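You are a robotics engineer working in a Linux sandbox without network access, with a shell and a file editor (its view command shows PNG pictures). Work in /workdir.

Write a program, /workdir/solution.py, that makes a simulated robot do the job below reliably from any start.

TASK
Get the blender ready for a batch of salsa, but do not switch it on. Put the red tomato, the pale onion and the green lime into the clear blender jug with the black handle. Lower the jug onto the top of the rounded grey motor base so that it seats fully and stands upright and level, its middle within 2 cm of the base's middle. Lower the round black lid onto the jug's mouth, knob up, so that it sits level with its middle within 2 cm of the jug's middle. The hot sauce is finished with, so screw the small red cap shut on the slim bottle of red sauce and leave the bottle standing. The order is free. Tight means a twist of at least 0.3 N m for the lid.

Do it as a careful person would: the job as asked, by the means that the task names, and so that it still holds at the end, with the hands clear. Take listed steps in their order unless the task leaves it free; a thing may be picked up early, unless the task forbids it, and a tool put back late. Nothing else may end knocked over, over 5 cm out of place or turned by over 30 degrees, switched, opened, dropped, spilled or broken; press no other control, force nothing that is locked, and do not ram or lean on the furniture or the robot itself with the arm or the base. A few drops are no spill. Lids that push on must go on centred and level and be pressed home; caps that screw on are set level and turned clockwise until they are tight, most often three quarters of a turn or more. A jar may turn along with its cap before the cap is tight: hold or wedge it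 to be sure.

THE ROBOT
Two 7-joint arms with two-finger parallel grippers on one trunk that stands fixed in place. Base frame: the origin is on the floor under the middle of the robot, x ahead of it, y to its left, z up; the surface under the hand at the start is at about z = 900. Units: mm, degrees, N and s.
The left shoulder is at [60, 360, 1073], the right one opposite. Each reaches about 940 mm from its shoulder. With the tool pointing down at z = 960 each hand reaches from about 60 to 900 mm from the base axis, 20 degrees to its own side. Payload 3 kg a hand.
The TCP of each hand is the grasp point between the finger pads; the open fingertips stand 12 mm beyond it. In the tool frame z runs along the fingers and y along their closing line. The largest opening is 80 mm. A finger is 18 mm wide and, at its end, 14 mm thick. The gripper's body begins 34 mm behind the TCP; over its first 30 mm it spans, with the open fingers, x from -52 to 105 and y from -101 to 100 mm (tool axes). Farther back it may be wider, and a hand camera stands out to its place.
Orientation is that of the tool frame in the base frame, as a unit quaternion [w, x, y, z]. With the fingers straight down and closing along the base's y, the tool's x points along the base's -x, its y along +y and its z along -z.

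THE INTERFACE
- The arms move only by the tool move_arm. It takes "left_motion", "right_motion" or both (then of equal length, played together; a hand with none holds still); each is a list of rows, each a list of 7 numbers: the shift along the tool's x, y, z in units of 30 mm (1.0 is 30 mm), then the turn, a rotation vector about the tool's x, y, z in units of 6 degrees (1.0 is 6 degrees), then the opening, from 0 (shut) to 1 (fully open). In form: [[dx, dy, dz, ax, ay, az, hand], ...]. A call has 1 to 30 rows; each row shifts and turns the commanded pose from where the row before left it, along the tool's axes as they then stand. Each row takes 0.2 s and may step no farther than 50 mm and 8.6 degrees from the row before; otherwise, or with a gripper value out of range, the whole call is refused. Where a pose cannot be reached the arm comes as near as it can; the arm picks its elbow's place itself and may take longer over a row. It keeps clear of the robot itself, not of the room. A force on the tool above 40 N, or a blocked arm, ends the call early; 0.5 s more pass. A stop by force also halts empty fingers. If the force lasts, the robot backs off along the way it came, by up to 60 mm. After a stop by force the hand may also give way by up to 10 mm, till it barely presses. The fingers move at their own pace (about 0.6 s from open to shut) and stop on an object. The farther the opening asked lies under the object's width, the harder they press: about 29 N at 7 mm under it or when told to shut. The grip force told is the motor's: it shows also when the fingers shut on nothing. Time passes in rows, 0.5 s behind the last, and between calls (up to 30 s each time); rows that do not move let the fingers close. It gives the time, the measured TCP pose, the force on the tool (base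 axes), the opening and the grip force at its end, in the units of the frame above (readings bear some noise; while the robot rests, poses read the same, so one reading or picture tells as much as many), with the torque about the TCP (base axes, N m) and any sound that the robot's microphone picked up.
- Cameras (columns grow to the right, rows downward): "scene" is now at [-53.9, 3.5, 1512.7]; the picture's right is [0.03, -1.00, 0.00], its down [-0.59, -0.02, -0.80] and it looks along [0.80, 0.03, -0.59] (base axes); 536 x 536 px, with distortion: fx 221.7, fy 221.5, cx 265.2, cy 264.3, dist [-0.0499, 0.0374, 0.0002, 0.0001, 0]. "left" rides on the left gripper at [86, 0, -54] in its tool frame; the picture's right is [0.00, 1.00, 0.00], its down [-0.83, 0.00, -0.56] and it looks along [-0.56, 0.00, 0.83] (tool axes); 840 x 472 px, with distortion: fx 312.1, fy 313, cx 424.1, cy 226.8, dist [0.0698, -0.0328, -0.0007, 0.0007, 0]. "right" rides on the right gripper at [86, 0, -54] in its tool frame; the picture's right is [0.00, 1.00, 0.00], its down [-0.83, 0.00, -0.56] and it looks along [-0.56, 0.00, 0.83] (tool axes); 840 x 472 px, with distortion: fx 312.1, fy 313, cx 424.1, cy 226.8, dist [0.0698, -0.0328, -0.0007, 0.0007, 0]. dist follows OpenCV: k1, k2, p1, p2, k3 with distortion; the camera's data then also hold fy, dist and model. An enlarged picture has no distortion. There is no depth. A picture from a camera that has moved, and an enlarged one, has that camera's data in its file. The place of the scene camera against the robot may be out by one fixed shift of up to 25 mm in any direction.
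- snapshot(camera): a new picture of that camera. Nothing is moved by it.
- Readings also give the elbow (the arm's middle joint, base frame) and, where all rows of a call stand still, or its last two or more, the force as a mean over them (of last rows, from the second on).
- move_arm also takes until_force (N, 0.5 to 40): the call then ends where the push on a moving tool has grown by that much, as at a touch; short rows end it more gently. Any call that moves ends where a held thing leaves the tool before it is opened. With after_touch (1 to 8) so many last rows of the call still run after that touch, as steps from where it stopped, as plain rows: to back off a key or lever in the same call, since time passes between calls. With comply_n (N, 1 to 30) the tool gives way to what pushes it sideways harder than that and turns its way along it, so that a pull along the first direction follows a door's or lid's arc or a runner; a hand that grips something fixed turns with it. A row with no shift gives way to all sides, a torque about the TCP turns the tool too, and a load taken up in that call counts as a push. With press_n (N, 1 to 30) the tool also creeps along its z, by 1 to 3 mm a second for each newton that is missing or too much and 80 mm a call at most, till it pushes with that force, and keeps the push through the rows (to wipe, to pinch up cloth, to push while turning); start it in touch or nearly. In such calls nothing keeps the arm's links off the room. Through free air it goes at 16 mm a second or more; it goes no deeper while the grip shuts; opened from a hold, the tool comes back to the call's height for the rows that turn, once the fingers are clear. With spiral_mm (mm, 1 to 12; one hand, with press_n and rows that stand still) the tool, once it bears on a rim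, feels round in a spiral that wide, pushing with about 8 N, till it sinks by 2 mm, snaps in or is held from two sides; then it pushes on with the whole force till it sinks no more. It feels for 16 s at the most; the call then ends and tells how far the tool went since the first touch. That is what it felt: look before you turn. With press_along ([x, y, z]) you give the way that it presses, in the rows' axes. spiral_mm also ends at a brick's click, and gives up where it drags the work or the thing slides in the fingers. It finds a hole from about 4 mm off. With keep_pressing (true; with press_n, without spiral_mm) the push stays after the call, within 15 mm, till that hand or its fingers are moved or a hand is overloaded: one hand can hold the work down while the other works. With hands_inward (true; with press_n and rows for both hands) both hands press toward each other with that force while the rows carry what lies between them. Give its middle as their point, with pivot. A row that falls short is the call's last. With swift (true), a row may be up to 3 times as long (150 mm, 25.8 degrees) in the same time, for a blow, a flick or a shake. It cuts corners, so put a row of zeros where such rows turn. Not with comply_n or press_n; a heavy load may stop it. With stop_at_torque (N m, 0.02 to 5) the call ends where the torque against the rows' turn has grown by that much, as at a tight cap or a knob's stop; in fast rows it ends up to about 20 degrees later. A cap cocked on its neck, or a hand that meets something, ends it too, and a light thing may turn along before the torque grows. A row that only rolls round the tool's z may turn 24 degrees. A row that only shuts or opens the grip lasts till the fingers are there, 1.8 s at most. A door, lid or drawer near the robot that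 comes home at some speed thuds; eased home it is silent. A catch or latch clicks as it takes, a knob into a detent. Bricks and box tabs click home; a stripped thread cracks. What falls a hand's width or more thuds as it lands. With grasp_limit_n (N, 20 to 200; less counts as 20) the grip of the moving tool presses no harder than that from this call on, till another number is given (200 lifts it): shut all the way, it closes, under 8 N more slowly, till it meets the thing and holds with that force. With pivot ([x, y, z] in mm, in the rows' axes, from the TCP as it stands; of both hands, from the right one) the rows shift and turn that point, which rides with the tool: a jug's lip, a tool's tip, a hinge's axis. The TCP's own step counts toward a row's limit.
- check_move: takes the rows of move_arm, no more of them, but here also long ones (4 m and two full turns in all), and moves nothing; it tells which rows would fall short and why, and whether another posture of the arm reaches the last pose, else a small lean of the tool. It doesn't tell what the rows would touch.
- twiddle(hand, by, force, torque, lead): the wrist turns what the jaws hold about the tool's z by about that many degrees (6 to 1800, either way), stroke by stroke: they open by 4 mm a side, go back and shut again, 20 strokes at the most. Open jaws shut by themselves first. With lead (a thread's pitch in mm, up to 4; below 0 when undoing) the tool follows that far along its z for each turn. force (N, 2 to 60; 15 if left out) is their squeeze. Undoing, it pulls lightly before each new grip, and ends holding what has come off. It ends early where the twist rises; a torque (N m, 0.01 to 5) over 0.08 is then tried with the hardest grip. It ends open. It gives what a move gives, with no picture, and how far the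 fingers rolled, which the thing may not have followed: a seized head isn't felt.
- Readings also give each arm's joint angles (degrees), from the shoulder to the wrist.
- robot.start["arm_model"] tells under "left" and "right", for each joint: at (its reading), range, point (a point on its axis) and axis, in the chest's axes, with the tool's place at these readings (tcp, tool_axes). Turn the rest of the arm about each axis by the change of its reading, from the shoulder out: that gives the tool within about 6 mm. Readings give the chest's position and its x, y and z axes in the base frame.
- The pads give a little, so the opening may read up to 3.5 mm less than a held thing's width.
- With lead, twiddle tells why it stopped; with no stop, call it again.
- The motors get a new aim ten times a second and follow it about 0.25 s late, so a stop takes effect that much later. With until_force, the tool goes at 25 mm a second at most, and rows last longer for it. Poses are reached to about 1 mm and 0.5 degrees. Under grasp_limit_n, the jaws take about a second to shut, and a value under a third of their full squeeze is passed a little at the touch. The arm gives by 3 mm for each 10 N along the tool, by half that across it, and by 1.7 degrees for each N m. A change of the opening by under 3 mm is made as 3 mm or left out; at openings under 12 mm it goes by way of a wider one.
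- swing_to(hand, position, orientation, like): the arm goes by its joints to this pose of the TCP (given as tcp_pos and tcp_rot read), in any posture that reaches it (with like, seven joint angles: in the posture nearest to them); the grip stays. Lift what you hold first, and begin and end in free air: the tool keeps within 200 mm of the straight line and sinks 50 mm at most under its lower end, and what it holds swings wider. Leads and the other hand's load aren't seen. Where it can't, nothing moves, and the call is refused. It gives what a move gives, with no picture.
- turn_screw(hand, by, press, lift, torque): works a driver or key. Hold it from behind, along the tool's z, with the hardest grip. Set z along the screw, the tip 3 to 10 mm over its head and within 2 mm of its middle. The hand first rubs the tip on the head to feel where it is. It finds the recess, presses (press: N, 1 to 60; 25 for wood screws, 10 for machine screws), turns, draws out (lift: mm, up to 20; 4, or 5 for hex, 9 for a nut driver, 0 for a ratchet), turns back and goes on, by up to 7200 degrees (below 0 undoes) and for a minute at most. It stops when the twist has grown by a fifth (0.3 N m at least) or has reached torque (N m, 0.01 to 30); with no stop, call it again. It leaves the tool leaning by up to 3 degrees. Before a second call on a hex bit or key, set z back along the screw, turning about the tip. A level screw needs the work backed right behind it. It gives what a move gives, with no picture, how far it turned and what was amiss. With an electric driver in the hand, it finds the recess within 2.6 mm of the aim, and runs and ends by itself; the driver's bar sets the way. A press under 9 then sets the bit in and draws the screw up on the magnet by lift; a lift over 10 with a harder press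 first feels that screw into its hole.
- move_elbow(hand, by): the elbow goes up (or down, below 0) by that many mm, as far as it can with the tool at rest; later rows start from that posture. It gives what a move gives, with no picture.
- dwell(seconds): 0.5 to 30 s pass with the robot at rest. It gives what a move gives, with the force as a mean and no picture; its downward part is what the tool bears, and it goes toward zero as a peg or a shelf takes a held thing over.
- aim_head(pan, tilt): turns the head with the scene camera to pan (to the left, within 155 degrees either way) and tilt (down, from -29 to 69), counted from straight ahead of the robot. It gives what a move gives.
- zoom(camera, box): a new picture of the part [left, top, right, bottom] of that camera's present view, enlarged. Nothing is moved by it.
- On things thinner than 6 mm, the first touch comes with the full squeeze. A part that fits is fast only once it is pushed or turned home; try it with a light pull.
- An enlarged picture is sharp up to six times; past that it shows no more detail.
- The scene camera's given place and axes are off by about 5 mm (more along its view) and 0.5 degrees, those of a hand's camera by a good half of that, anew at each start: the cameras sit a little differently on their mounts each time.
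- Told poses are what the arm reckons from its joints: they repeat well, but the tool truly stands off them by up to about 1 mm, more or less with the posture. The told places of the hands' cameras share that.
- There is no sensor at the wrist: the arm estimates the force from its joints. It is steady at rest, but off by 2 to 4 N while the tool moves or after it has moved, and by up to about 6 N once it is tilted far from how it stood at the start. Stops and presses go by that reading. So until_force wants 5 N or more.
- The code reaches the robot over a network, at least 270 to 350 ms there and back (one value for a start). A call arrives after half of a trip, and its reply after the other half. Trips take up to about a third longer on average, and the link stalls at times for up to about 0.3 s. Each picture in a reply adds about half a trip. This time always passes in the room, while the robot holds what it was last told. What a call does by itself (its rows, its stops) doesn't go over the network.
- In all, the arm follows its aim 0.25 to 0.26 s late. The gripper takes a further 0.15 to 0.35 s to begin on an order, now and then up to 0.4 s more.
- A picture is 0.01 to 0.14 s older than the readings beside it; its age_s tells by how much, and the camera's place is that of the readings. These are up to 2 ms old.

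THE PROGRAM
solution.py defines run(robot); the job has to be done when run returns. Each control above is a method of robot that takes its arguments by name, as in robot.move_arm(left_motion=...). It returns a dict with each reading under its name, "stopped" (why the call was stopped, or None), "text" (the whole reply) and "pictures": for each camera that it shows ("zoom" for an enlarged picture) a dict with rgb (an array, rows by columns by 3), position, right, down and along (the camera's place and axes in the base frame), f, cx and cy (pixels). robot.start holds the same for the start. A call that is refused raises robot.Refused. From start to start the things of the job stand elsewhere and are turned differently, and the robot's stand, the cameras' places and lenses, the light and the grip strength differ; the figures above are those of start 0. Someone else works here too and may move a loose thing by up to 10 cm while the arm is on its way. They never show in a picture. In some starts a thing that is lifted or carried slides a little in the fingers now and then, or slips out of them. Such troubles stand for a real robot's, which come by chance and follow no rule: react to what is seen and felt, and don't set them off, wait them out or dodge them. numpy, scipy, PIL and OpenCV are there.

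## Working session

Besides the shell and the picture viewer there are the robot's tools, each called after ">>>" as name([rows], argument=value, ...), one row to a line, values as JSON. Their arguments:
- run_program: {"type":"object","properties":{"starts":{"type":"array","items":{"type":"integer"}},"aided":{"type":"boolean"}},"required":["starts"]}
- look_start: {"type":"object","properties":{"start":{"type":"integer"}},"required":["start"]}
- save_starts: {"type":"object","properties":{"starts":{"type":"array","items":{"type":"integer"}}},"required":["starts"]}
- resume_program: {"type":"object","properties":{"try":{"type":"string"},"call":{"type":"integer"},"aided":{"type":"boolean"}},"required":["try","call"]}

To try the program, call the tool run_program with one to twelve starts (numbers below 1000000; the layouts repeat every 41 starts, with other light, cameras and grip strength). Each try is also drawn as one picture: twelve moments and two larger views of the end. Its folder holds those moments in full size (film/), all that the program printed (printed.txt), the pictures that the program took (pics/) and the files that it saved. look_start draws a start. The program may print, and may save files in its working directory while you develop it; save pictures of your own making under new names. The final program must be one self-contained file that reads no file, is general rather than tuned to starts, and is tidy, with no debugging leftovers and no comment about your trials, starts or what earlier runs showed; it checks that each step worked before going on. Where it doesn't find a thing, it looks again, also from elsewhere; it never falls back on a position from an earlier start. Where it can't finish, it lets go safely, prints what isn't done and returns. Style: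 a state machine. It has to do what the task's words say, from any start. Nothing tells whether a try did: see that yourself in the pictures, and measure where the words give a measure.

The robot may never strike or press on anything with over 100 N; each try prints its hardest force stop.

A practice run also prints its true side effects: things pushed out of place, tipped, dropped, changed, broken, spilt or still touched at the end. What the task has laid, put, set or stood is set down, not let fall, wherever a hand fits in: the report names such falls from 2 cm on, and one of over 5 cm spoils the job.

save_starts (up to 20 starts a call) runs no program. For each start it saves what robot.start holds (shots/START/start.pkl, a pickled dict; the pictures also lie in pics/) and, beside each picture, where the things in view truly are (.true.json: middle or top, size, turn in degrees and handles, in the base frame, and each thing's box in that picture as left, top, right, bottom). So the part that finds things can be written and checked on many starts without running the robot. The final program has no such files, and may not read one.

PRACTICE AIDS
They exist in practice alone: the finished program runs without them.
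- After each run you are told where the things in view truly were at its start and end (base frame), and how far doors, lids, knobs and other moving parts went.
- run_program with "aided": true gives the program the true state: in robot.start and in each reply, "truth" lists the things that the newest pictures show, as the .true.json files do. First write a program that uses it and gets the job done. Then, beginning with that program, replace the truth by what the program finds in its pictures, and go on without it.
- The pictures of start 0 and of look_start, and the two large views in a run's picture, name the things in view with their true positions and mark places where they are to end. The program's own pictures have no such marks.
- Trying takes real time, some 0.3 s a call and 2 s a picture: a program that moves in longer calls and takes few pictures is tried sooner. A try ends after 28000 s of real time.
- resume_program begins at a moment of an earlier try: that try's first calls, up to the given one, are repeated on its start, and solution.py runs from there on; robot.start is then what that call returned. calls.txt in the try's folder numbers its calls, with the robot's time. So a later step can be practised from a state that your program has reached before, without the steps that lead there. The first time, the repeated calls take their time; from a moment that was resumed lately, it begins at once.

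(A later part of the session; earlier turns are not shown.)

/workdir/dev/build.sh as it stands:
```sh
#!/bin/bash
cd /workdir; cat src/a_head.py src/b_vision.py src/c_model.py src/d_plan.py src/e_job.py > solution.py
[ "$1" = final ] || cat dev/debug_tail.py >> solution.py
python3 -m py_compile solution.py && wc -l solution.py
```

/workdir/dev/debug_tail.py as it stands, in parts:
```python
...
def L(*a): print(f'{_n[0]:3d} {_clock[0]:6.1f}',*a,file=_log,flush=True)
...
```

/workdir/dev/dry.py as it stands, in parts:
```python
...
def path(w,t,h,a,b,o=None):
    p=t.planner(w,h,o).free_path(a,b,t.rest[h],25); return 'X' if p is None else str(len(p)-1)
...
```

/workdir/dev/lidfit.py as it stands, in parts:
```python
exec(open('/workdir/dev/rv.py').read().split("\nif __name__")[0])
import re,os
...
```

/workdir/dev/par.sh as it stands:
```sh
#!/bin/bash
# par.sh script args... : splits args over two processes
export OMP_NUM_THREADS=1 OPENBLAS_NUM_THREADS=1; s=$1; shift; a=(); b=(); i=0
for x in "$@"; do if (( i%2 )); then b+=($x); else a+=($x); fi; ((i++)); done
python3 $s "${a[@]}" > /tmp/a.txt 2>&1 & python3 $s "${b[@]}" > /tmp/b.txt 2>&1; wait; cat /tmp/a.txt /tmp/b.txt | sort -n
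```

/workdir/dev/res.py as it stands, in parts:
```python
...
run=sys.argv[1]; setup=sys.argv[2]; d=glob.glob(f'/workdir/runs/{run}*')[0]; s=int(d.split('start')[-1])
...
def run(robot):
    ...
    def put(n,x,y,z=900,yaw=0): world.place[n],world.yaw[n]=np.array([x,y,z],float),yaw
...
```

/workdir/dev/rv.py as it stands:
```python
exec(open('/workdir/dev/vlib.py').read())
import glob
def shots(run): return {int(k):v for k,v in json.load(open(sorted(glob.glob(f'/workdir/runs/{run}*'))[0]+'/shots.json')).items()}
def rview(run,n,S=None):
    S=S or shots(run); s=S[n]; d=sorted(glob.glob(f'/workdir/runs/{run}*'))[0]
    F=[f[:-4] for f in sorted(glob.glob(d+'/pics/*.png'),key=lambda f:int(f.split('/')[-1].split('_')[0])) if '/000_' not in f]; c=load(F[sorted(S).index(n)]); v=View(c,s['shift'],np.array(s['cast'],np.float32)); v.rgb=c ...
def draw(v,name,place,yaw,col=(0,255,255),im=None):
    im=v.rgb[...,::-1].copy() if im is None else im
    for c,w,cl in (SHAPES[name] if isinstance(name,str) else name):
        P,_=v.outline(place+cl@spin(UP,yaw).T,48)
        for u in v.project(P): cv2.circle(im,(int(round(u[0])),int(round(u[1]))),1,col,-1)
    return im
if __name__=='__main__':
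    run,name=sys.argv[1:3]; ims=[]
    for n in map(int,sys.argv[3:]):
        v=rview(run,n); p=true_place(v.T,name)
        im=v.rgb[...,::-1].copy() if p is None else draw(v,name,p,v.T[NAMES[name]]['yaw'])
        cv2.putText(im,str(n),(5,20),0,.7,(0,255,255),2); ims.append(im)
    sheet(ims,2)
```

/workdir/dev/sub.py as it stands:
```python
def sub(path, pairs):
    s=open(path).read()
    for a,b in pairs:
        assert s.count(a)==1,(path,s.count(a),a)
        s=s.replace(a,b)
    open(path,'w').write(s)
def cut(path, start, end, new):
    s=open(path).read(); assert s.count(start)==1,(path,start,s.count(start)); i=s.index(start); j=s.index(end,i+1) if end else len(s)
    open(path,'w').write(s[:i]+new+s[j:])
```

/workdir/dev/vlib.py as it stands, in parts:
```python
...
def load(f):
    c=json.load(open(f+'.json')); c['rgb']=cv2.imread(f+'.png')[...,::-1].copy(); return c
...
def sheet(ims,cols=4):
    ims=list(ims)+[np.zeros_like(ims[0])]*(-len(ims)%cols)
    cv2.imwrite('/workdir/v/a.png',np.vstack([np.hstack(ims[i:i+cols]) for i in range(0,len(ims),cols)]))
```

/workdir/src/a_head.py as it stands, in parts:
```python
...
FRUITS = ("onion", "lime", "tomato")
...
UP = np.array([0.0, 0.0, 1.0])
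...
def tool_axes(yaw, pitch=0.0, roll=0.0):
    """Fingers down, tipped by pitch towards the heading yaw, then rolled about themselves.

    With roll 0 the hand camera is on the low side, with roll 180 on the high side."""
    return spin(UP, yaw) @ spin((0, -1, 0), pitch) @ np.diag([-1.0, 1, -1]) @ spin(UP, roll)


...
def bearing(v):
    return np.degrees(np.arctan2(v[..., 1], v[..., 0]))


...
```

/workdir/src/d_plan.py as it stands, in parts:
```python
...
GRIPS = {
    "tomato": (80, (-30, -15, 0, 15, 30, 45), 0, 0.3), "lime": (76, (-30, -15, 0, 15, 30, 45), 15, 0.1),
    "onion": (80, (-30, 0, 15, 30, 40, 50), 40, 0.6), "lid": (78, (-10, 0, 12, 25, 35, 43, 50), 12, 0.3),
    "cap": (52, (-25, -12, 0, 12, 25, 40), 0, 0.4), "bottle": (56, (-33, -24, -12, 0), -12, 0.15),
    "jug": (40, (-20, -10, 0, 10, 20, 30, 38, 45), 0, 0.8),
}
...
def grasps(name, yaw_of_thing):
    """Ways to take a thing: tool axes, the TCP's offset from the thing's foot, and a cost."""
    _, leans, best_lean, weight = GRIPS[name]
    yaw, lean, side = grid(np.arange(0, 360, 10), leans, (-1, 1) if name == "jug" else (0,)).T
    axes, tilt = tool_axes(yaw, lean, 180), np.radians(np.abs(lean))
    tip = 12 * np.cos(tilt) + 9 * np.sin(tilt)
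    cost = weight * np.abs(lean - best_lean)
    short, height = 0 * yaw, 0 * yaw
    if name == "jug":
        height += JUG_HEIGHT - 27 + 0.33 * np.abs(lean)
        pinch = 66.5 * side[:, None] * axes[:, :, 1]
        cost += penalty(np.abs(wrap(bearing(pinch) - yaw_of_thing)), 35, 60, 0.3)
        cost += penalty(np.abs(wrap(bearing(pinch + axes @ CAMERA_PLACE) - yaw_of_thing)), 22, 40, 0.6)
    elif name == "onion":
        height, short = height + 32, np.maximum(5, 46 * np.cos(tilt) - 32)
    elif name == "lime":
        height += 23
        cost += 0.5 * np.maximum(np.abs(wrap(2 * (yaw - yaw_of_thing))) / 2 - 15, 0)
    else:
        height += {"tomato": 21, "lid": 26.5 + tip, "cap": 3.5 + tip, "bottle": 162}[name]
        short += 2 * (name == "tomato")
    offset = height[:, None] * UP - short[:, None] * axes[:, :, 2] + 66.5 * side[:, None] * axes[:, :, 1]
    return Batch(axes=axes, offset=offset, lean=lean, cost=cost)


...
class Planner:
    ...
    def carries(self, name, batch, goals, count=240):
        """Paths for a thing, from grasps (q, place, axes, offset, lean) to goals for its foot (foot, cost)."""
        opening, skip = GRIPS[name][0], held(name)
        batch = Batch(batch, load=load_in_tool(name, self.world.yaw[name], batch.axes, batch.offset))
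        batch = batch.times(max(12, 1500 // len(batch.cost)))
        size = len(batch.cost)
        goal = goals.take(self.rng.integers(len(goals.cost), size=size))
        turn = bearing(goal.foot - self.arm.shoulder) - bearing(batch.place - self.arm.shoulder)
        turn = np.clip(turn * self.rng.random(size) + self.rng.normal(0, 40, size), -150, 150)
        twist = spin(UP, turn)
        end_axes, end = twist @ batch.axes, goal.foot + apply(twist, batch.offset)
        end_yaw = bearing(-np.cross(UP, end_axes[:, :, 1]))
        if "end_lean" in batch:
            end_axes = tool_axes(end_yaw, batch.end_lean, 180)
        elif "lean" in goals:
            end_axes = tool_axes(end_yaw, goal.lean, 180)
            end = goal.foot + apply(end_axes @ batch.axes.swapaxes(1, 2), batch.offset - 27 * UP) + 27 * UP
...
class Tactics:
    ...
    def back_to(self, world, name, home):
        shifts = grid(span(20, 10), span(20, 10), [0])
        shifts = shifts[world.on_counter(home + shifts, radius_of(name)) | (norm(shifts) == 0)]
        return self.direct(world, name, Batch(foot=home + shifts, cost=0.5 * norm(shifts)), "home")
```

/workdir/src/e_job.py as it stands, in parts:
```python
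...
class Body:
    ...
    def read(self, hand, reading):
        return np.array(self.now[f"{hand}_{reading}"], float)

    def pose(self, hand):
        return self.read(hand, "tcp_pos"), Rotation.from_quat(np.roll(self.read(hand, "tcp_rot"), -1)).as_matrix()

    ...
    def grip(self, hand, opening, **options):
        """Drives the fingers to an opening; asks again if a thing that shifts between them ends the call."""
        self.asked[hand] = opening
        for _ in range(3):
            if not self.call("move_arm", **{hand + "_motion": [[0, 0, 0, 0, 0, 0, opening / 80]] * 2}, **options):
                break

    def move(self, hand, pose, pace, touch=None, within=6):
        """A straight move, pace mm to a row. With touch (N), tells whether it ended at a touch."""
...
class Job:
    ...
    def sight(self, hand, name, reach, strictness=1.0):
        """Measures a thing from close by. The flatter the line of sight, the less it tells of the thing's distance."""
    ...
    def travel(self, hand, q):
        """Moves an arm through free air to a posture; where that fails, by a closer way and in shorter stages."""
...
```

```bash
cd /workdir; for d in runs/04[789]*; do awk '/PLAN.*bottle -> (home|counter)/{p=1; w=$7; l=$12} p&&/GRASP/{g=1; next} g&&/move_arm/{match($0,/op [0-9.]* gf [0-9.]*/); o=substr($0,RSTART,RLENGTH); g=0} p&&/SEE slide/{t=t" "$NF} p&&/RELEASE|RECOVER/{print w,l,o,"tilt",t; p=0; t=""}' $d/log.txt | sed "s/^/${d##*start} /"; done | grep home; python3 - <<'E'
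exec(open('/workdir/dev/rv.py').read().split("if __name__")[0])
ims=[]
for n in (255,258,265,269):
    v=rview('051',n); im=v.rgb[...,::-1].copy()[40:440,170:670]; cv2.putText(im,str(n),(5,20),0,.7,(0,255,255),2); ims.append(im)
sheet(ims,2)
E
```

```text
36 home 0.0 op 22.0 gf 32.6 tilt  0 0 0 0 0
38 home 0.0 op 21.6 gf 24.9 tilt  1 0 0 0 0
0 home -12.0 op 21.8 gf 29.0 tilt  2 2 2 2 2
35 home -12.0 op 22.0 gf 35.6 tilt  3 2 2 2
35 home -12.0 op 21.4 gf 34.9 tilt  1 1 1 1
38 home -24.0 op 26.2 gf 25.2 tilt  0 0 0 0 0
4 home -24.0 op 26.1 gf 31.8 tilt  0 0 1 1
1009 home -12.0 op 26.3 gf 37.1 tilt  0 0 0 0 0
1011 home -12.0 op 21.7 gf 45.1 tilt  1 0 0 0 0
1011 home -24.0 op 25.9 gf 45.3 tilt  3 0 1 1
1012 home -12.0 op 21.6 gf 35.9 tilt  1 0 0 0 0
49 home 0.0 op 22.1 gf 29.8 tilt  0 0 0 0 0
50 home -12.0 op 21.9 gf 31.5 tilt  1 1 1 1 1
54 home 0.0 op 22.0 gf 37.1 tilt  0 0 0 0 0
```

View /workdir/v/a.png

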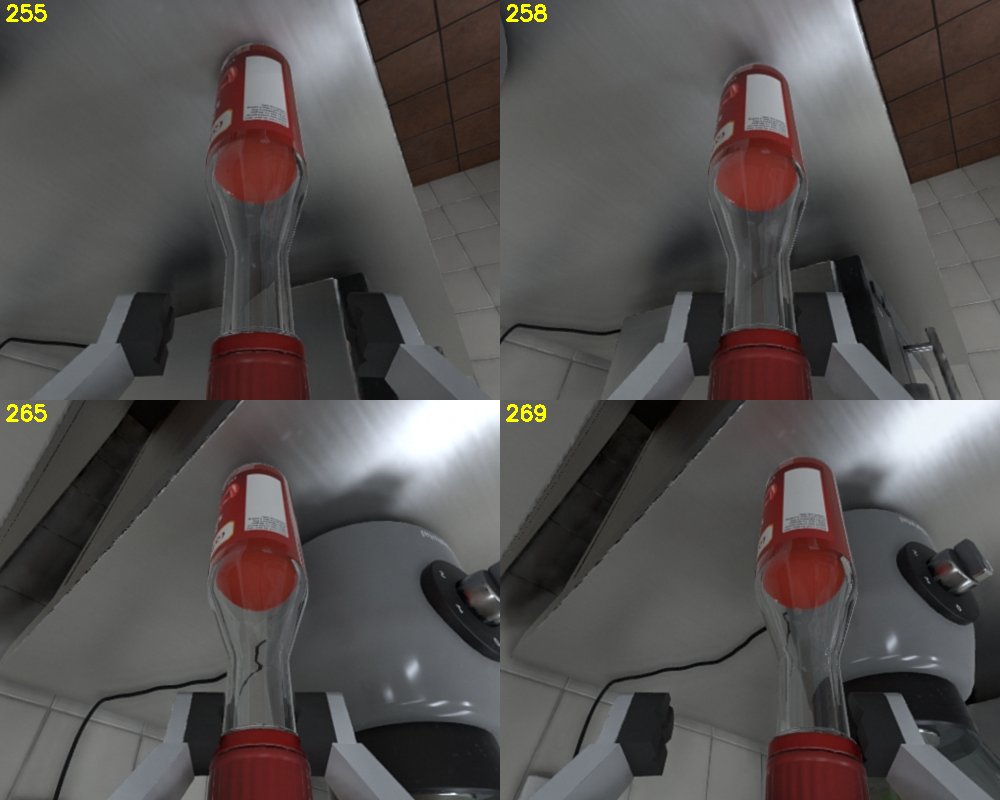

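```bash
cd /workdir; python3 - <<'E'
import cv2,glob,json,numpy as np
F=sorted([f for f in glob.glob('runs/050_start2059/pics/*.png') if '/000_' not in f],key=lambda f:int(f.split('/')[-1].split('_')[0]))
calls=[int(l.split()[0]) for l in open('runs/050_start2059/calls.txt') if 'snapshot' in l]
ims=[]
for c in (262,265,270,274):
    f=F[calls.index(c)]; im=cv2.imread(f)[40:440,170:670].copy(); cv2.putText(im,str(c),(5,20),0,.7,(0,255,255),2); ims.append(im); print(c,f,json.load(open(f[:-4]+'.json'))['position'])
cv2.imwrite('v/a.png',np.hstack([cv2.resize(i,None,fx=.7,fy=.7) for i in ims]))
E
cat dev/res.py | head -30;  for d in runs/04[789]*; do awk '/PLAN.*bottle -> (home|counter)/{p=1; w=$7; l=$12} p&&/GRASP/{g=1; next} g&&/move_arm/{match($0,/op [0-9.]* gf [0-9.]*/); o=substr($0,RSTART,RLENGTH); g=0} p&&/SEE slide/{t=t" "$NF} p&&/RELEASE|RECOVER/{print w,l,o,"tilt",t; p=0; t=""}' $d/log.txt | sed "s/^/${d##*start} /"; done | grep counter
```

```text
262 runs/050_start2059/pics/300_right.png [332.1, -24.4, 1097.5]
265 runs/050_start2059/pics/303_right.png [331.5, -23.9, 1120.9]
270 runs/050_start2059/pics/308_right.png [576.5, -410.5, 1122.1]
274 runs/050_start2059/pics/312_right.png [573.9, -423.2, 1156.2]
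"""res.py RUN 'setup code' : builds solution.py to go on from a resumed moment"""
import sys,json,re,pickle,glob,os
run=sys.argv[1]; setup=sys.argv[2]; d=glob.glob(f'/workdir/runs/{run}*')[0]; s=int(d.split('start')[-1])
st=pickle.load(open(f'/workdir/shots/{s}/start.pkl','rb'))
S=json.load(open(d+'/shots.json')); cal={v['hand']:(v['shift'],v['cast']) for v in S.values()}
m=re.search(r'room \[(.*?)\] (\S+)',open(d+'/log.txt').read())
os.system('/workdir/dev/build.sh')
tail=f'''

def run(robot):
    start=dict(robot.start); start.update(robot.dwell(seconds=0.5)); start['arm_model']={json.loads(json.dumps(st['arm_model'],default=lambda a:a.tolist()))!r}
    class R:
        def __getattr__(self,k): return start if k=='start' else getattr(robot,k)
    job=Job(R()); body,world=job.body,job.world
    for h,(a,b) in {cal!r}.items(): body.shift[h],body.cast[h]=np.array(a),np.array(b,np.float32)
    world.origin,world.turn=np.array({[float(x) for x in m[1].split()]}),{m[2]}
    job.tactics.aim_rest(world.from_room(np.array([250,300,COUNTER]))); job.lost=set()
    def put(n,x,y,z=900,yaw=0): world.place[n],world.yaw[n]=np.array([x,y,z],float),yaw
    job.orient=lambda:'survey'
'''+''.join('    '+l+'\n' for l in setup.split('\n'))+'    job.run()\n'
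open('/workdir/solution.py','a').write(tail)
36 counter -12.0 op 22.0 gf 31.9 tilt  0 0 0 0
38 counter -12.0 op 22.0 gf 24.8 tilt  0 0 0 0 0
0 counter -12.0 op 21.8 gf 28.5 tilt  1 0 0 0 0
35 counter -12.0 op 21.4 gf 34.7 tilt  0 0 0 0
38 counter -33.0 op 21.8 gf 25.0 tilt  0 0 1 0 0
4 counter -12.0 op 21.6 gf 32.3 tilt  1 0 1 1
1009 counter -12.0 op 21.8 gf 37.3 tilt  1 0 0 0 0
1011 counter -12.0 op 21.7 gf 44.3 tilt  1 1 1 1 1
1012 counter -12.0 op 21.4 gf 35.8 tilt  0 0 0 0
49 counter -12.0 op 21.4 gf 30.0 tilt  0 0 0 0
50 counter -12.0 op 22.0 gf 32.0 tilt  0 1 1 0 0
54 counter -12.0 op 21.8 gf 37.2 tilt  0 0 1 1
```

View /workdir/v/a.png

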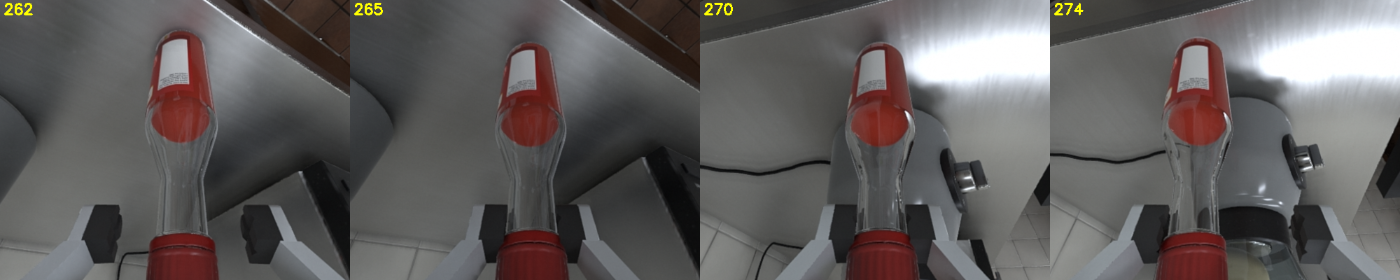

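>>> save_starts(starts=[2059])

```text
shots/2059: start.pkl, pics/000_scene.true.json, pics/000_right.true.json, pics/000_left.true.json
```

```bash
cd /workdir; grep "FOUND" runs/051_start2059/log.txt | sed -n '9,12p' | cut -c1-150; sed -n '245,248p' runs/051_start2059/calls.txt; cat > /tmp/setup.txt <<'E'
put('bottle',436.8,0.8); put('base',615,-158); put('jug',615,-159,1050,171); put('lid',615,-159,1243)
job.done={'jug','lid','cap','screw',*FRUITS}
t=job.tactics
p=t.back_to(world,'bottle',np.array([500,0,900.])); job.plan=p
job.travel(p.hand,p.q_before); body.grip(p.hand,56); job.sight(p.hand,'bottle',14)
yaw=bearing(-np.cross(UP,p.axes[:,1]))
for lean in (0,-12,-24,-33):
    ax=tool_axes(yaw,lean,180); foot=world.place['bottle']
    body.move(p.hand,(foot+200*UP,ax),8)
    body.move(p.hand,(foot+166*UP,ax),5)
    r=body.move(p.hand,(foot+146*UP,ax),1,touch=5)
    L('PALM',lean,r,body.pose(p.hand)[0]-foot)
    body.move(p.hand,(foot+200*UP,ax),5); job.sight(p.hand,'bottle',14)
return
E
[ -f shots/2059/start.pkl ] && python3 dev/res.py 051 "$(cat /tmp/setup.txt)"
```

```text
175  359.8   FOUND lid[ 1 -1  0] jug[1 0 0] bottle[-1 -1  0] base[-1  1  0] cap@[ 698 -299  900] lost set()
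211  420.1   FOUND lid[ 1 -1  0] jug[1 0 0] bottle[0 0 0] base[-1  1  0] lost set()
247  504.6   FOUND lid[ 1 -1  0] jug[1 0 0] bottle[-3 -1  0] base[-1  1  0] lost set()
273  548.2   FOUND lid[ 1 -1  0] jug[1 0 0] bottle[-5300 24388 60902] base[-1  1  0] lost {'bottle'}
245 505.0 s snapshot
246 505.5 s snapshot
247 511.1 s swing_to
248 512.4 s swing_to
1733 solution.py
```

>>> resume_program(try="051_start2059", call=246, aided=true)

```text
start 2059: the program crashed; ended at 523 s after 6 calls; force stops 0; side effects: hot sauce was pushed out of place; picture: runs/053_start2059/film.png
truly, at the start (base frame, mm): tomato middle [520.0, -314.0, 925.0], turned 90.0 degrees; blender jug middle [681.0, 138.0, 1003.0], turned -90.0 degrees; onion middle [429.0, -55.0, 939.0], turned -81.0 degrees; lime middle [446.0, -176.0, 923.0], turned -168.0 degrees; blender middle [615.0, -158.0, 975.0], turned -74.0 degrees; blender lid middle [525.0, 137.0, 919.0], turned 1.0 degrees; hot sauce bottle middle [597.0, -316.0, 991.0], turned 61.0 degrees; blender drive middle [615.0, -158.0, 1046.0], turned to -0.0 degrees (shut 0.0, open 180.0); blender speed dial middle [526.0, -184.0, 985.0], turned to 0.0 degrees (shut 0.0, open 120.0); microwave time dial middle [433.0, 312.0, 1057.0], turned to 0.0 degrees (shut 0.0, open 330.0)
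truly, at the end (base frame, mm): tomato middle [642.0, -170.0, 1166.0], turned -90.0 degrees; blender jug middle [591.0, -155.0, 1153.0], turned 171.0 degrees; onion middle [625.0, -133.0, 1121.0], turned 101.0 degrees; lime middle [597.0, -191.0, 1129.0], turned -16.0 degrees; blender middle [615.0, -158.0, 975.0], turned -74.0 degrees; blender lid middle [615.0, -159.0, 1262.0], turned 4.0 degrees; hot sauce bottle middle [436.0, 1.0, 991.0], turned 48.0 degrees; lid middle [436.0, 1.0, 1078.0], turned 13.0 degrees; blender speed dial middle [526.0, -184.0, 985.0], turned to 0.0 degrees (shut 0.0, open 120.0); blender drive middle [615.0, -158.0, 1046.0], turned to 0.0 degrees (shut 0.0, open 180.0); microwave time dial middle [433.0, 312.0, 1057.0], turned to 0.0 degrees (shut 0.0, open 330.0); microwave start button middle [442.0, 290.0, 949.0], slid to -0.0 (shut 0.0, open 2.0); microwave stop button middle [442.0, 334.0, 949.0], slid to -0.0 (shut 0.0, open 2.0); microwave door middle [458.0, 556.0, 1051.0], turned to 0.0 degrees (shut 0.0, open 100.0)
truly, parts that move: blender drive turns from 0 (shut) to 180 (open) degrees: -0 at the start, -0 to -0 on the way, 0 at the end; blender speed dial turns from 0 (shut) to 120 (open) degrees: 0 at the start, 0 to 0 on the way, 0 at the end; microwave time dial turns from 0 (shut) to 330 (open) degrees: 0 at the start, 0 to 0 on the way, 0 at the end; microwave door turns from 0 (shut) to 100 (open) degrees: 0 at the start, 0 to 0 on the way, 0 at the end; microwave start button slides from 0 (shut) to 2 (open) mm: -0 at the start, -0 to -0 on the way, -0 at the end; microwave stop button slides from 0 (shut) to 2 (open) mm: -0 at the start, -0 to -0 on the way, -0 at the end; microwave turntable turns from 0 (shut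) to 90 (open) degrees: 0 at the start, 0 to 0 on the way, 0 at the end; right steel cupboard sliding door slides from 0 (shut) to 440 (open) mm: 0 at the start, 0 to 0 on the way, 0 at the end
Traceback (most recent call last):
  File "solution.py", line 1754, in run
    body.move(p.hand,(foot+200*UP,ax),8)
    ~~~~~~~~~^^^^^^^^^^^^^^^^^^^^^^^^^^^
  File "solution.py", line 1112, in move
    raise Trouble(f"the {hand} hand fell short of its pose")
<run_path>.Trouble: the right hand fell short of its pose
```

```bash
cd /workdir; cat runs/053_start2059/log.txt | cut -c1-220
```

```text
  1  511.5     swing_to right [ 331.3 -209.3 1349. ] op 79.9 gf 0.1 F [ 1.4  0.2 -0.1] q [ 28 -36   0 110   1 108 -70] dq 0   
  2  513.9     swing_to right [ 436.6    0.8 1152.1] op 79.9 gf 0.0 F [ 0.5 -1.4  0.9] q [  41   -7    3  115    0   72 -127] dq 0   
  3  515.5     move_arm right [ 436.6    0.4 1152.1] op 56.1 gf 0.0 F [ 0.2 -1.9  1.1] q [  41   -7    3  115    0   72 -126]    
  4  515.5   SEE cap on 0.69 at [438.1   0.3 900. ] moved [ 1.3 -0.5  0. ] err [ 2.1 -0.7  0. ] tilt 0
  5  522.4     move_arm right [ 436.3    1.1 1114.1] op 56.1 gf 0.1 F [-0.5  0.   0.9] q [ 163  -99  -52  112  -84  128 -209]    
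```

```bash
cd /workdir; python3 - <<'E'
exec(open('src/a_head.py').read())
for y in (0,30,100):
    a=tool_axes(y,20,180); print(y,bearing(-np.cross(UP,a[:,1])),a[:,1].round(2),a[:,2].round(2))
E
grep -n "end_yaw" src/*.py; grep -h "PLAN.* \(onion\|lime\|tomato\) -> jug" -A22 runs/049_start43/log.txt | grep "PLAN\|move_arm" | sed 's/op.* q / /' | cut -c1-130 | head -24
```

```text
0 -180.0 [ 0. -1.  0.] [ 0.34  0.   -0.94]
30 -150.0 [ 0.5  -0.87  0.  ] [ 0.3   0.17 -0.94]
100 -80.0 [0.98 0.17 0.  ] [-0.06  0.34 -0.94]
src/d_plan.py:173:        end_yaw = bearing(-np.cross(UP, end_axes[:, :, 1]))
src/d_plan.py:175:            end_axes = tool_axes(end_yaw, batch.end_lean, 180)
src/d_plan.py:177:            end_axes = tool_axes(end_yaw, goal.lean, 180)
 39   81.4 PLAN jug onion -> jug right cost 43 lean 30.0 place [452.3   3.5 938.8] end [ 636.7  -15.4 1267.4] cpu 2
 42   90.0     move_arm right [ 436.5   45.6 1017.1]  [ 56  14   0 108 -25  78 -45]    
 44   93.9     move_arm right [447.9  16.1 963.9]  [ 53  15  -1 115 -27  70 -44]    
 46   96.4     move_arm right [453.6   1.3 938.5]  [ 52  16  -2 118 -28  65 -44]    
 48   98.6     move_arm right [453.6   1.7 938.9]  [ 52  16  -2 118 -28  65 -44]    
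 49  100.0     move_arm right [453.7   1.  960.7]  [ 52  14  -2 117 -27  68 -45]    
 50  104.8     move_arm right [ 452.5    2.4 1340.5]  [ 52  12   2  64 -28 119 -66]    
 51  108.4     move_arm right [ 637.5  -13.7 1340.6]  [  39    2   -3   91  -32   54 -130]    
 52  109.8     move_arm right [ 636.1  -16.3 1292.2]  [  38    1   -3   99  -35   48 -126]    
 54  112.7     move_arm right [ 636.5  -15.1 1267. ]  [  38    1   -3  102  -37   45 -124]    
 55  114.3     move_arm right [ 636.5  -15.  1267.1]  [  38    1   -3  102  -37   45 -124]    ['heard: thud']
 56  116.4     move_arm right [ 593.8  -13.8 1309.8]  [  39   -5   -1  103  -36   51 -124]    
 61  121.4 PLAN jug lime -> jug right cost 39 lean -15.0 place [ 462.4 -119.1  923. ] end [ 644.4  -14.9 1261.5] cpu 2
 64  130.8     move_arm right [ 444.8 -133.8 1009.6]  [ 32 -19  -2 153   4  30 -13]    
 66  134.5     move_arm right [ 454.7 -126.2  952.1]  [ 33  -9  -2 154   6  20 -15]    
 68  137.3     move_arm right [ 461.1 -118.7  923.1]  [ 34  -3  -2 153   8  15 -16]    
 70  140.4     move_arm right [ 461.2 -118.8  923.3]  [ 34  -3  -2 153   8  15 -16]    
 71  141.8     move_arm right [ 460.1 -119.   944.5]  [ 33  -6  -2 153   6  19 -15]    
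 72  147.0     move_arm right [ 463.5 -118.6 1375. ]  [ 32 -20  -2  99   2  86 -10]    
 73  153.8     move_arm right [ 644.1  -15.7 1286.3]  [  33   15   -3   71    2   79 -183]    
 75  156.7     move_arm right [ 645.7  -14.4 1261.4]  [  33   14   -3   76    2   75 -184]    
 76  158.5     move_arm right [ 645.7  -14.3 1261.6]  [  33   14   -3   76    2   75 -184]    ['heard: thud']
 77  160.7     move_arm right [ 632.6  -23.3 1319.7]  [  32   14   -2   67    2   84 -184]    
 83  168.5 PLAN jug tomato -> jug right cost 37 lean 0.0 place [ 457.6 -250.6  923. ] end [ 644.8  -15.6 1261.1] cpu 2
```

```bash
cd /workdir; (dev/par.sh dev/dry.py 0 1 2 3 4 5 6 7 8 9 > /tmp/dry_old.txt); sed -i 's/end_yaw = bearing(-np.cross(UP, end_axes\[:, :, 1\]))/end_yaw = bearing(np.cross(UP, end_axes[:, :, 1]))/' src/d_plan.py; (dev/par.sh dev/dry.py 0 1 2 3 4 5 6 7 8 9 > /tmp/dry_new.txt); for f in old new; do grep -o "^ *[0-9]* \|oni:[^ ]* \|lim:[^ ]* \|tom:[^ ]* \|[A-Z]*-NONE" /tmp/dry_$f.txt | tr -d '\n' | sed 's/\[[0-9X]*\]//g'; echo; done; sed -i 's/bearing(-np.cross/bearing(np.cross/' /tmp/setup.txt; python3 dev/res.py 051 "$(cat /tmp/setup.txt)"
```

```text
 0 oni:r33/40 lim:r39/-15 tom:r36/0  1 oni:r28/30 lim:r63/45 tom:r39/15  2 oni:r42/40 lim:r44/-15 tom:r33/0  3 oni:r33/40 lim:r33/0 tom:r42/0  4 oni:r36/40 lim:r39/0 tom:r41/0  5 oni:r40/30 lim:l39/15 tom:r39/0  6 oni:r37/30 lim:r57/0 tom:r43/0  7 oni:r36/40 lim:r58/0 tom:l40/0  8 oni:r43/40 lim:r54/-15 tom:r47/0  9 oni:r28/40 lim:r48/-15 tom:r41/-15 
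 0 oni:r30/40 lim:r39/30 tom:r43/15  1 oni:r28/40 lim:r64/45 tom:r39/0  2 oni:r29/40 lim:r49/30 tom:r35/0  3 oni:r29/40 lim:r38/15 tom:r38/0  4 oni:r32/40 lim:r38/15 tom:r47/0  5 oni:l30/40 lim:l31/15 tom:l37/0  6 oni:r38/30 lim:r40/30 tom:r44/0  7 oni:r29/40 lim:r63/0 tom:l39/0  8 oni:r36/40 lim:r74/30 tom:r41/0  9 oni:r26/40 lim:l42/45 tom:r40/-15 
1733 solution.py
```

>>> resume_program(try="051_start2059", call=246, aided=true)

```text
start 2059: the program ran to its end; ended at 561 s after 25 calls; force stops 0; side effects: hot sauce was pushed out of place; picture: runs/054_start2059/film.png
truly, at the start (base frame, mm): tomato middle [520.0, -314.0, 925.0], turned 90.0 degrees; blender jug middle [681.0, 138.0, 1003.0], turned -90.0 degrees; onion middle [429.0, -55.0, 939.0], turned -81.0 degrees; lime middle [446.0, -176.0, 923.0], turned -168.0 degrees; blender middle [615.0, -158.0, 975.0], turned -74.0 degrees; blender lid middle [525.0, 137.0, 919.0], turned 1.0 degrees; hot sauce bottle middle [597.0, -316.0, 991.0], turned 61.0 degrees; blender drive middle [615.0, -158.0, 1046.0], turned to -0.0 degrees (shut 0.0, open 180.0); blender speed dial middle [526.0, -184.0, 985.0], turned to 0.0 degrees (shut 0.0, open 120.0); microwave time dial middle [433.0, 312.0, 1057.0], turned to 0.0 degrees (shut 0.0, open 330.0)
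truly, at the end (base frame, mm): tomato middle [642.0, -170.0, 1166.0], turned -90.0 degrees; blender jug middle [591.0, -155.0, 1153.0], turned 171.0 degrees; onion middle [625.0, -133.0, 1121.0], turned 101.0 degrees; lime middle [597.0, -191.0, 1129.0], turned -16.0 degrees; blender middle [615.0, -158.0, 975.0], turned -74.0 degrees; blender lid middle [615.0, -159.0, 1262.0], turned 4.0 degrees; hot sauce bottle middle [436.0, 1.0, 991.0], turned 48.0 degrees; lid middle [436.0, 1.0, 1078.0], turned 13.0 degrees; blender speed dial middle [526.0, -184.0, 985.0], turned to 0.0 degrees (shut 0.0, open 120.0); microwave time dial middle [433.0, 312.0, 1057.0], turned to 0.0 degrees (shut 0.0, open 330.0); microwave start button middle [442.0, 290.0, 949.0], slid to -0.0 (shut 0.0, open 2.0); microwave stop button middle [442.0, 334.0, 949.0], slid to -0.0 (shut 0.0, open 2.0); microwave door middle [458.0, 556.0, 1051.0], turned to 0.0 degrees (shut 0.0, open 100.0)
truly, parts that move: blender drive turns from 0 (shut) to 180 (open) degrees: -0 at the start, -0 to -0 on the way, 0 at the end; blender speed dial turns from 0 (shut) to 120 (open) degrees: 0 at the start, 0 to 0 on the way, 0 at the end; microwave time dial turns from 0 (shut) to 330 (open) degrees: 0 at the start, 0 to 0 on the way, 0 at the end; microwave door turns from 0 (shut) to 100 (open) degrees: 0 at the start, 0 to 0 on the way, 0 at the end; microwave start button slides from 0 (shut) to 2 (open) mm: -0 at the start, -0 to -0 on the way, -0 at the end; microwave stop button slides from 0 (shut) to 2 (open) mm: -0 at the start, -0 to -0 on the way, -0 at the end
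```

```bash
cd /workdir; grep "PALM\|SEE" $(ls -d runs/*start2059 | tail -1)/log.txt | cut -c1-160
```

```text
  4  515.4   SEE cap on 0.66 at [437.8   0.5 900. ] moved [ 1.  -0.3  0. ] err [ 1.8 -0.5  0. ] tilt 0
  7  524.8 PALM 0 True [  0.6  -0.2 152.4]
  9  527.6   SEE cap on 0.65 at [437.8   0.8 900. ] moved [0.  0.3 0. ] err [ 1.8 -0.2  0. ] tilt 0
 12  535.9 PALM -12 True [ -0.1   0.7 154. ]
 14  538.7   SEE cap on 0.58 at [437.3   1.1 900. ] moved [-0.5  0.3  0. ] err [1.3 0.1 0. ] tilt 0
 17  546.9 PALM -24 True [  1.2   0.4 154.1]
 19  549.7   SEE cap on 0.52 at [436.2   0.8 900. ] moved [-1.3 -0.3  0. ] err [ 0.2 -0.2  0. ] tilt 0
 22  557.4 PALM -33 True [ -0.1  -0.1 154.6]
 24  560.3   SEE cap on 0.52 at [435.8   1.1 900. ] moved [-1.3  0.5  0. ] err [-0.2  0.1  0. ] tilt 0
```

```bash
cd /workdir; python3 - <<'E'
import sys; sys.path.insert(0,'dev')
from sub import sub
sub('src/d_plan.py',[
('''    else:
        height += {"tomato": 21, "lid": 26.5 + tip, "cap": 3.5 + tip, "bottle": 162}[name]
''','''    elif name == "bottle":
        height += 160 - 0.1 * np.abs(lean)  # the pads stay under the cap's edge, and the palm over its top
    else:
        height += {"tomato": 21, "lid": 26.5 + tip, "cap": 3.5 + tip}[name]
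'''),
('''turn = np.clip(turn * self.rng.random(size) + self.rng.normal(0, 40, size), -150, 150)''',
 '''turn = np.clip(turn * self.rng.random(size) + self.rng.normal(0, 100 if "lean" in goals else 40, size), -170, 170)'''),
])
E
(dev/par.sh dev/dry.py 0 1 2 3 4 5 6 7 8 9 > /tmp/dry_new.txt); grep -o "^ *[0-9]* \|oni:[^ ]* \|lim:[^ ]* \|tom:[^ ]* \|[A-Z]*-NONE" /tmp/dry_new.txt | tr -d '\n' | sed 's/\[[0-9X]*\]//g'; echo
cat > /tmp/setup.txt <<'E'
put('bottle',436.8,0.8); put('base',615,-158); put('jug',615,-159,1050,171); put('lid',615,-159,1243)
job.done={'jug','lid','cap','screw',*FRUITS}; job.steps=['home']
spots=[(590,-300),(440,0),(480,100),(450,-150)]
for i in range(20):
    lean=(-12,0,-24,-33,-12)[i%5]
    GRIPS['bottle']=(56,(lean,),-12,0.15)
    job.home=np.array([*spots[i%4],900.]); job.done.discard('home'); job.tries.clear()
    if i<19: job.run()
E
python3 dev/res.py 051 "$(cat /tmp/setup.txt)"
```

```text
 0 oni:r32/40 lim:r36/15 tom:r36/0  1 oni:r29/40 lim:r62/45 tom:r40/0  2 oni:r31/40 lim:l46/15 tom:l38/0  3 oni:r33/40 lim:r37/45 tom:r39/0  4 oni:l33/40 lim:r36/15 tom:r43/0  5 oni:l33/40 lim:l33/0 tom:l37/0  6 oni:r37/30 lim:r41/15 tom:r48/0  7 oni:r32/40 lim:r63/0 tom:l38/0  8 oni:r38/40 lim:r68/15 tom:r41/0  9 oni:r28/40 lim:l42/45 tom:r44/-15 
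1735 solution.py
```

>>> resume_program(try="051_start2059", call=246, aided=true)

```text
start 2059: the program ran to its end; ended at 3733 s after 1781 calls; force stops 0; side effects: hot sauce tipped; hot sauce was pushed out of place; picture: runs/055_start2059/film.png
truly, at the start (base frame, mm): tomato middle [520.0, -314.0, 925.0], turned 90.0 degrees; blender jug middle [681.0, 138.0, 1003.0], turned -90.0 degrees; onion middle [429.0, -55.0, 939.0], turned -81.0 degrees; lime middle [446.0, -176.0, 923.0], turned -168.0 degrees; blender middle [615.0, -158.0, 975.0], turned -74.0 degrees; blender lid middle [525.0, 137.0, 919.0], turned 1.0 degrees; hot sauce bottle middle [597.0, -316.0, 991.0], turned 61.0 degrees; blender drive middle [615.0, -158.0, 1046.0], turned to -0.0 degrees (shut 0.0, open 180.0); blender speed dial middle [526.0, -184.0, 985.0], turned to 0.0 degrees (shut 0.0, open 120.0); microwave time dial middle [433.0, 312.0, 1057.0], turned to 0.0 degrees (shut 0.0, open 330.0)
truly, at the end (base frame, mm): tomato middle [642.0, -170.0, 1166.0], turned -90.0 degrees; blender jug middle [591.0, -155.0, 1153.0], turned 171.0 degrees; onion middle [625.0, -133.0, 1121.0], turned 101.0 degrees; lime middle [597.0, -191.0, 1129.0], turned -16.0 degrees; blender middle [615.0, -158.0, 975.0], turned -74.0 degrees; blender lid middle [615.0, -159.0, 1262.0], turned 4.0 degrees; hot sauce bottle middle [560.0, -273.0, 923.0], turned 40.0 degrees; microwave time dial middle [433.0, 312.0, 1057.0], turned to 0.0 degrees (shut 0.0, open 330.0); microwave door middle [458.0, 556.0, 1051.0], turned to 0.0 degrees (shut 0.0, open 100.0)
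truly, parts that move: blender drive turns from 0 (shut) to 180 (open) degrees: -0 at the start, -0 to -0 on the way, 0 at the end; blender speed dial turns from 0 (shut) to 120 (open) degrees: 0 at the start, 0 to 0.3 on the way, 0.3 at the end; microwave time dial turns from 0 (shut) to 330 (open) degrees: 0 at the start, 0 to 0 on the way, 0 at the end; microwave door turns from 0 (shut) to 100 (open) degrees: 0 at the start, 0 to 0 on the way, 0 at the end; microwave start button slides from 0 (shut) to 2 (open) mm: -0 at the start, -0 to -0 on the way, -0 at the end; microwave stop button slides from 0 (shut) to 2 (open) mm: -0 at the start, -0 to -0 on the way, -0 at the end
expected
reach: the bottle is not where it was expected
reach: the bottle is not where it was expected
reach: the bottle is not where it was expected
reach: the bottle is not where it was expected
reach: the bottle is not where it was expected
reach: the bottle is not where it was expected
reach: the bottle is not where it was expected
Not done: the bottle is not back in its place.
reach: the bottle is not where it was expected
reach: the bottle is not where it was expected
reach: the bottle is not where it was expected
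reach: the bottle is not where it was expected
reach: the bottle is not where it was expected
reach: the bottle is not where it was expected
reach: the bottle is not where it was expected
reach: the bottle is not where it was expected
reach: the bottle is not where it was expected
reach: the bottle is not where it was expected
Not done: the bottle is not back in its place.
Not done: the bottle is not back in its place.
reach: the bottle is not where it was expected
reach: the bottle is not where it was expected
reach: the bottle is not where it was expected
reach: the bottle is not where it was expected
reach: the bottle is not where it was expected
reach: the bottle is not where it was expected
reach: the bottle is not where it was expected
reach: the bottle is not where it was expected
reach: the bottle is not where it was expected
reach: the bottle is not where it was expected
Not done: the bottle is not back in its place.
reach: the bottle is not where it was expected
reach: the bottle is not where it was expected
reach: the bottle is not where it was expected
reach: the bottle is not where it was expected
reach: the bottle is not where it was expected
reach: the bottle is not where it was expected
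reach: the bottle is not where it was expected
reach: the bottle is not where it was expected
reach: the bottle is not where it was expected
reach: the bottle is not where it was expected
Not done: the bottle is not back in its place.
reach: the bottle is not where it was expected
reach: the bottle is not where it was expected
reach: the bottle is not where it was expected
reach: the bottle is not where it was expected
reach: the bottle is not where it was expected
reach: the bottle is not where it was expected
reach: the bottle is not where it was expected
reach: the bottle is not where it was expected
reach: the bottle is not where it was expected
reach: the bottle is not where it was expected
Not done: the bottle is not back in its place.
```

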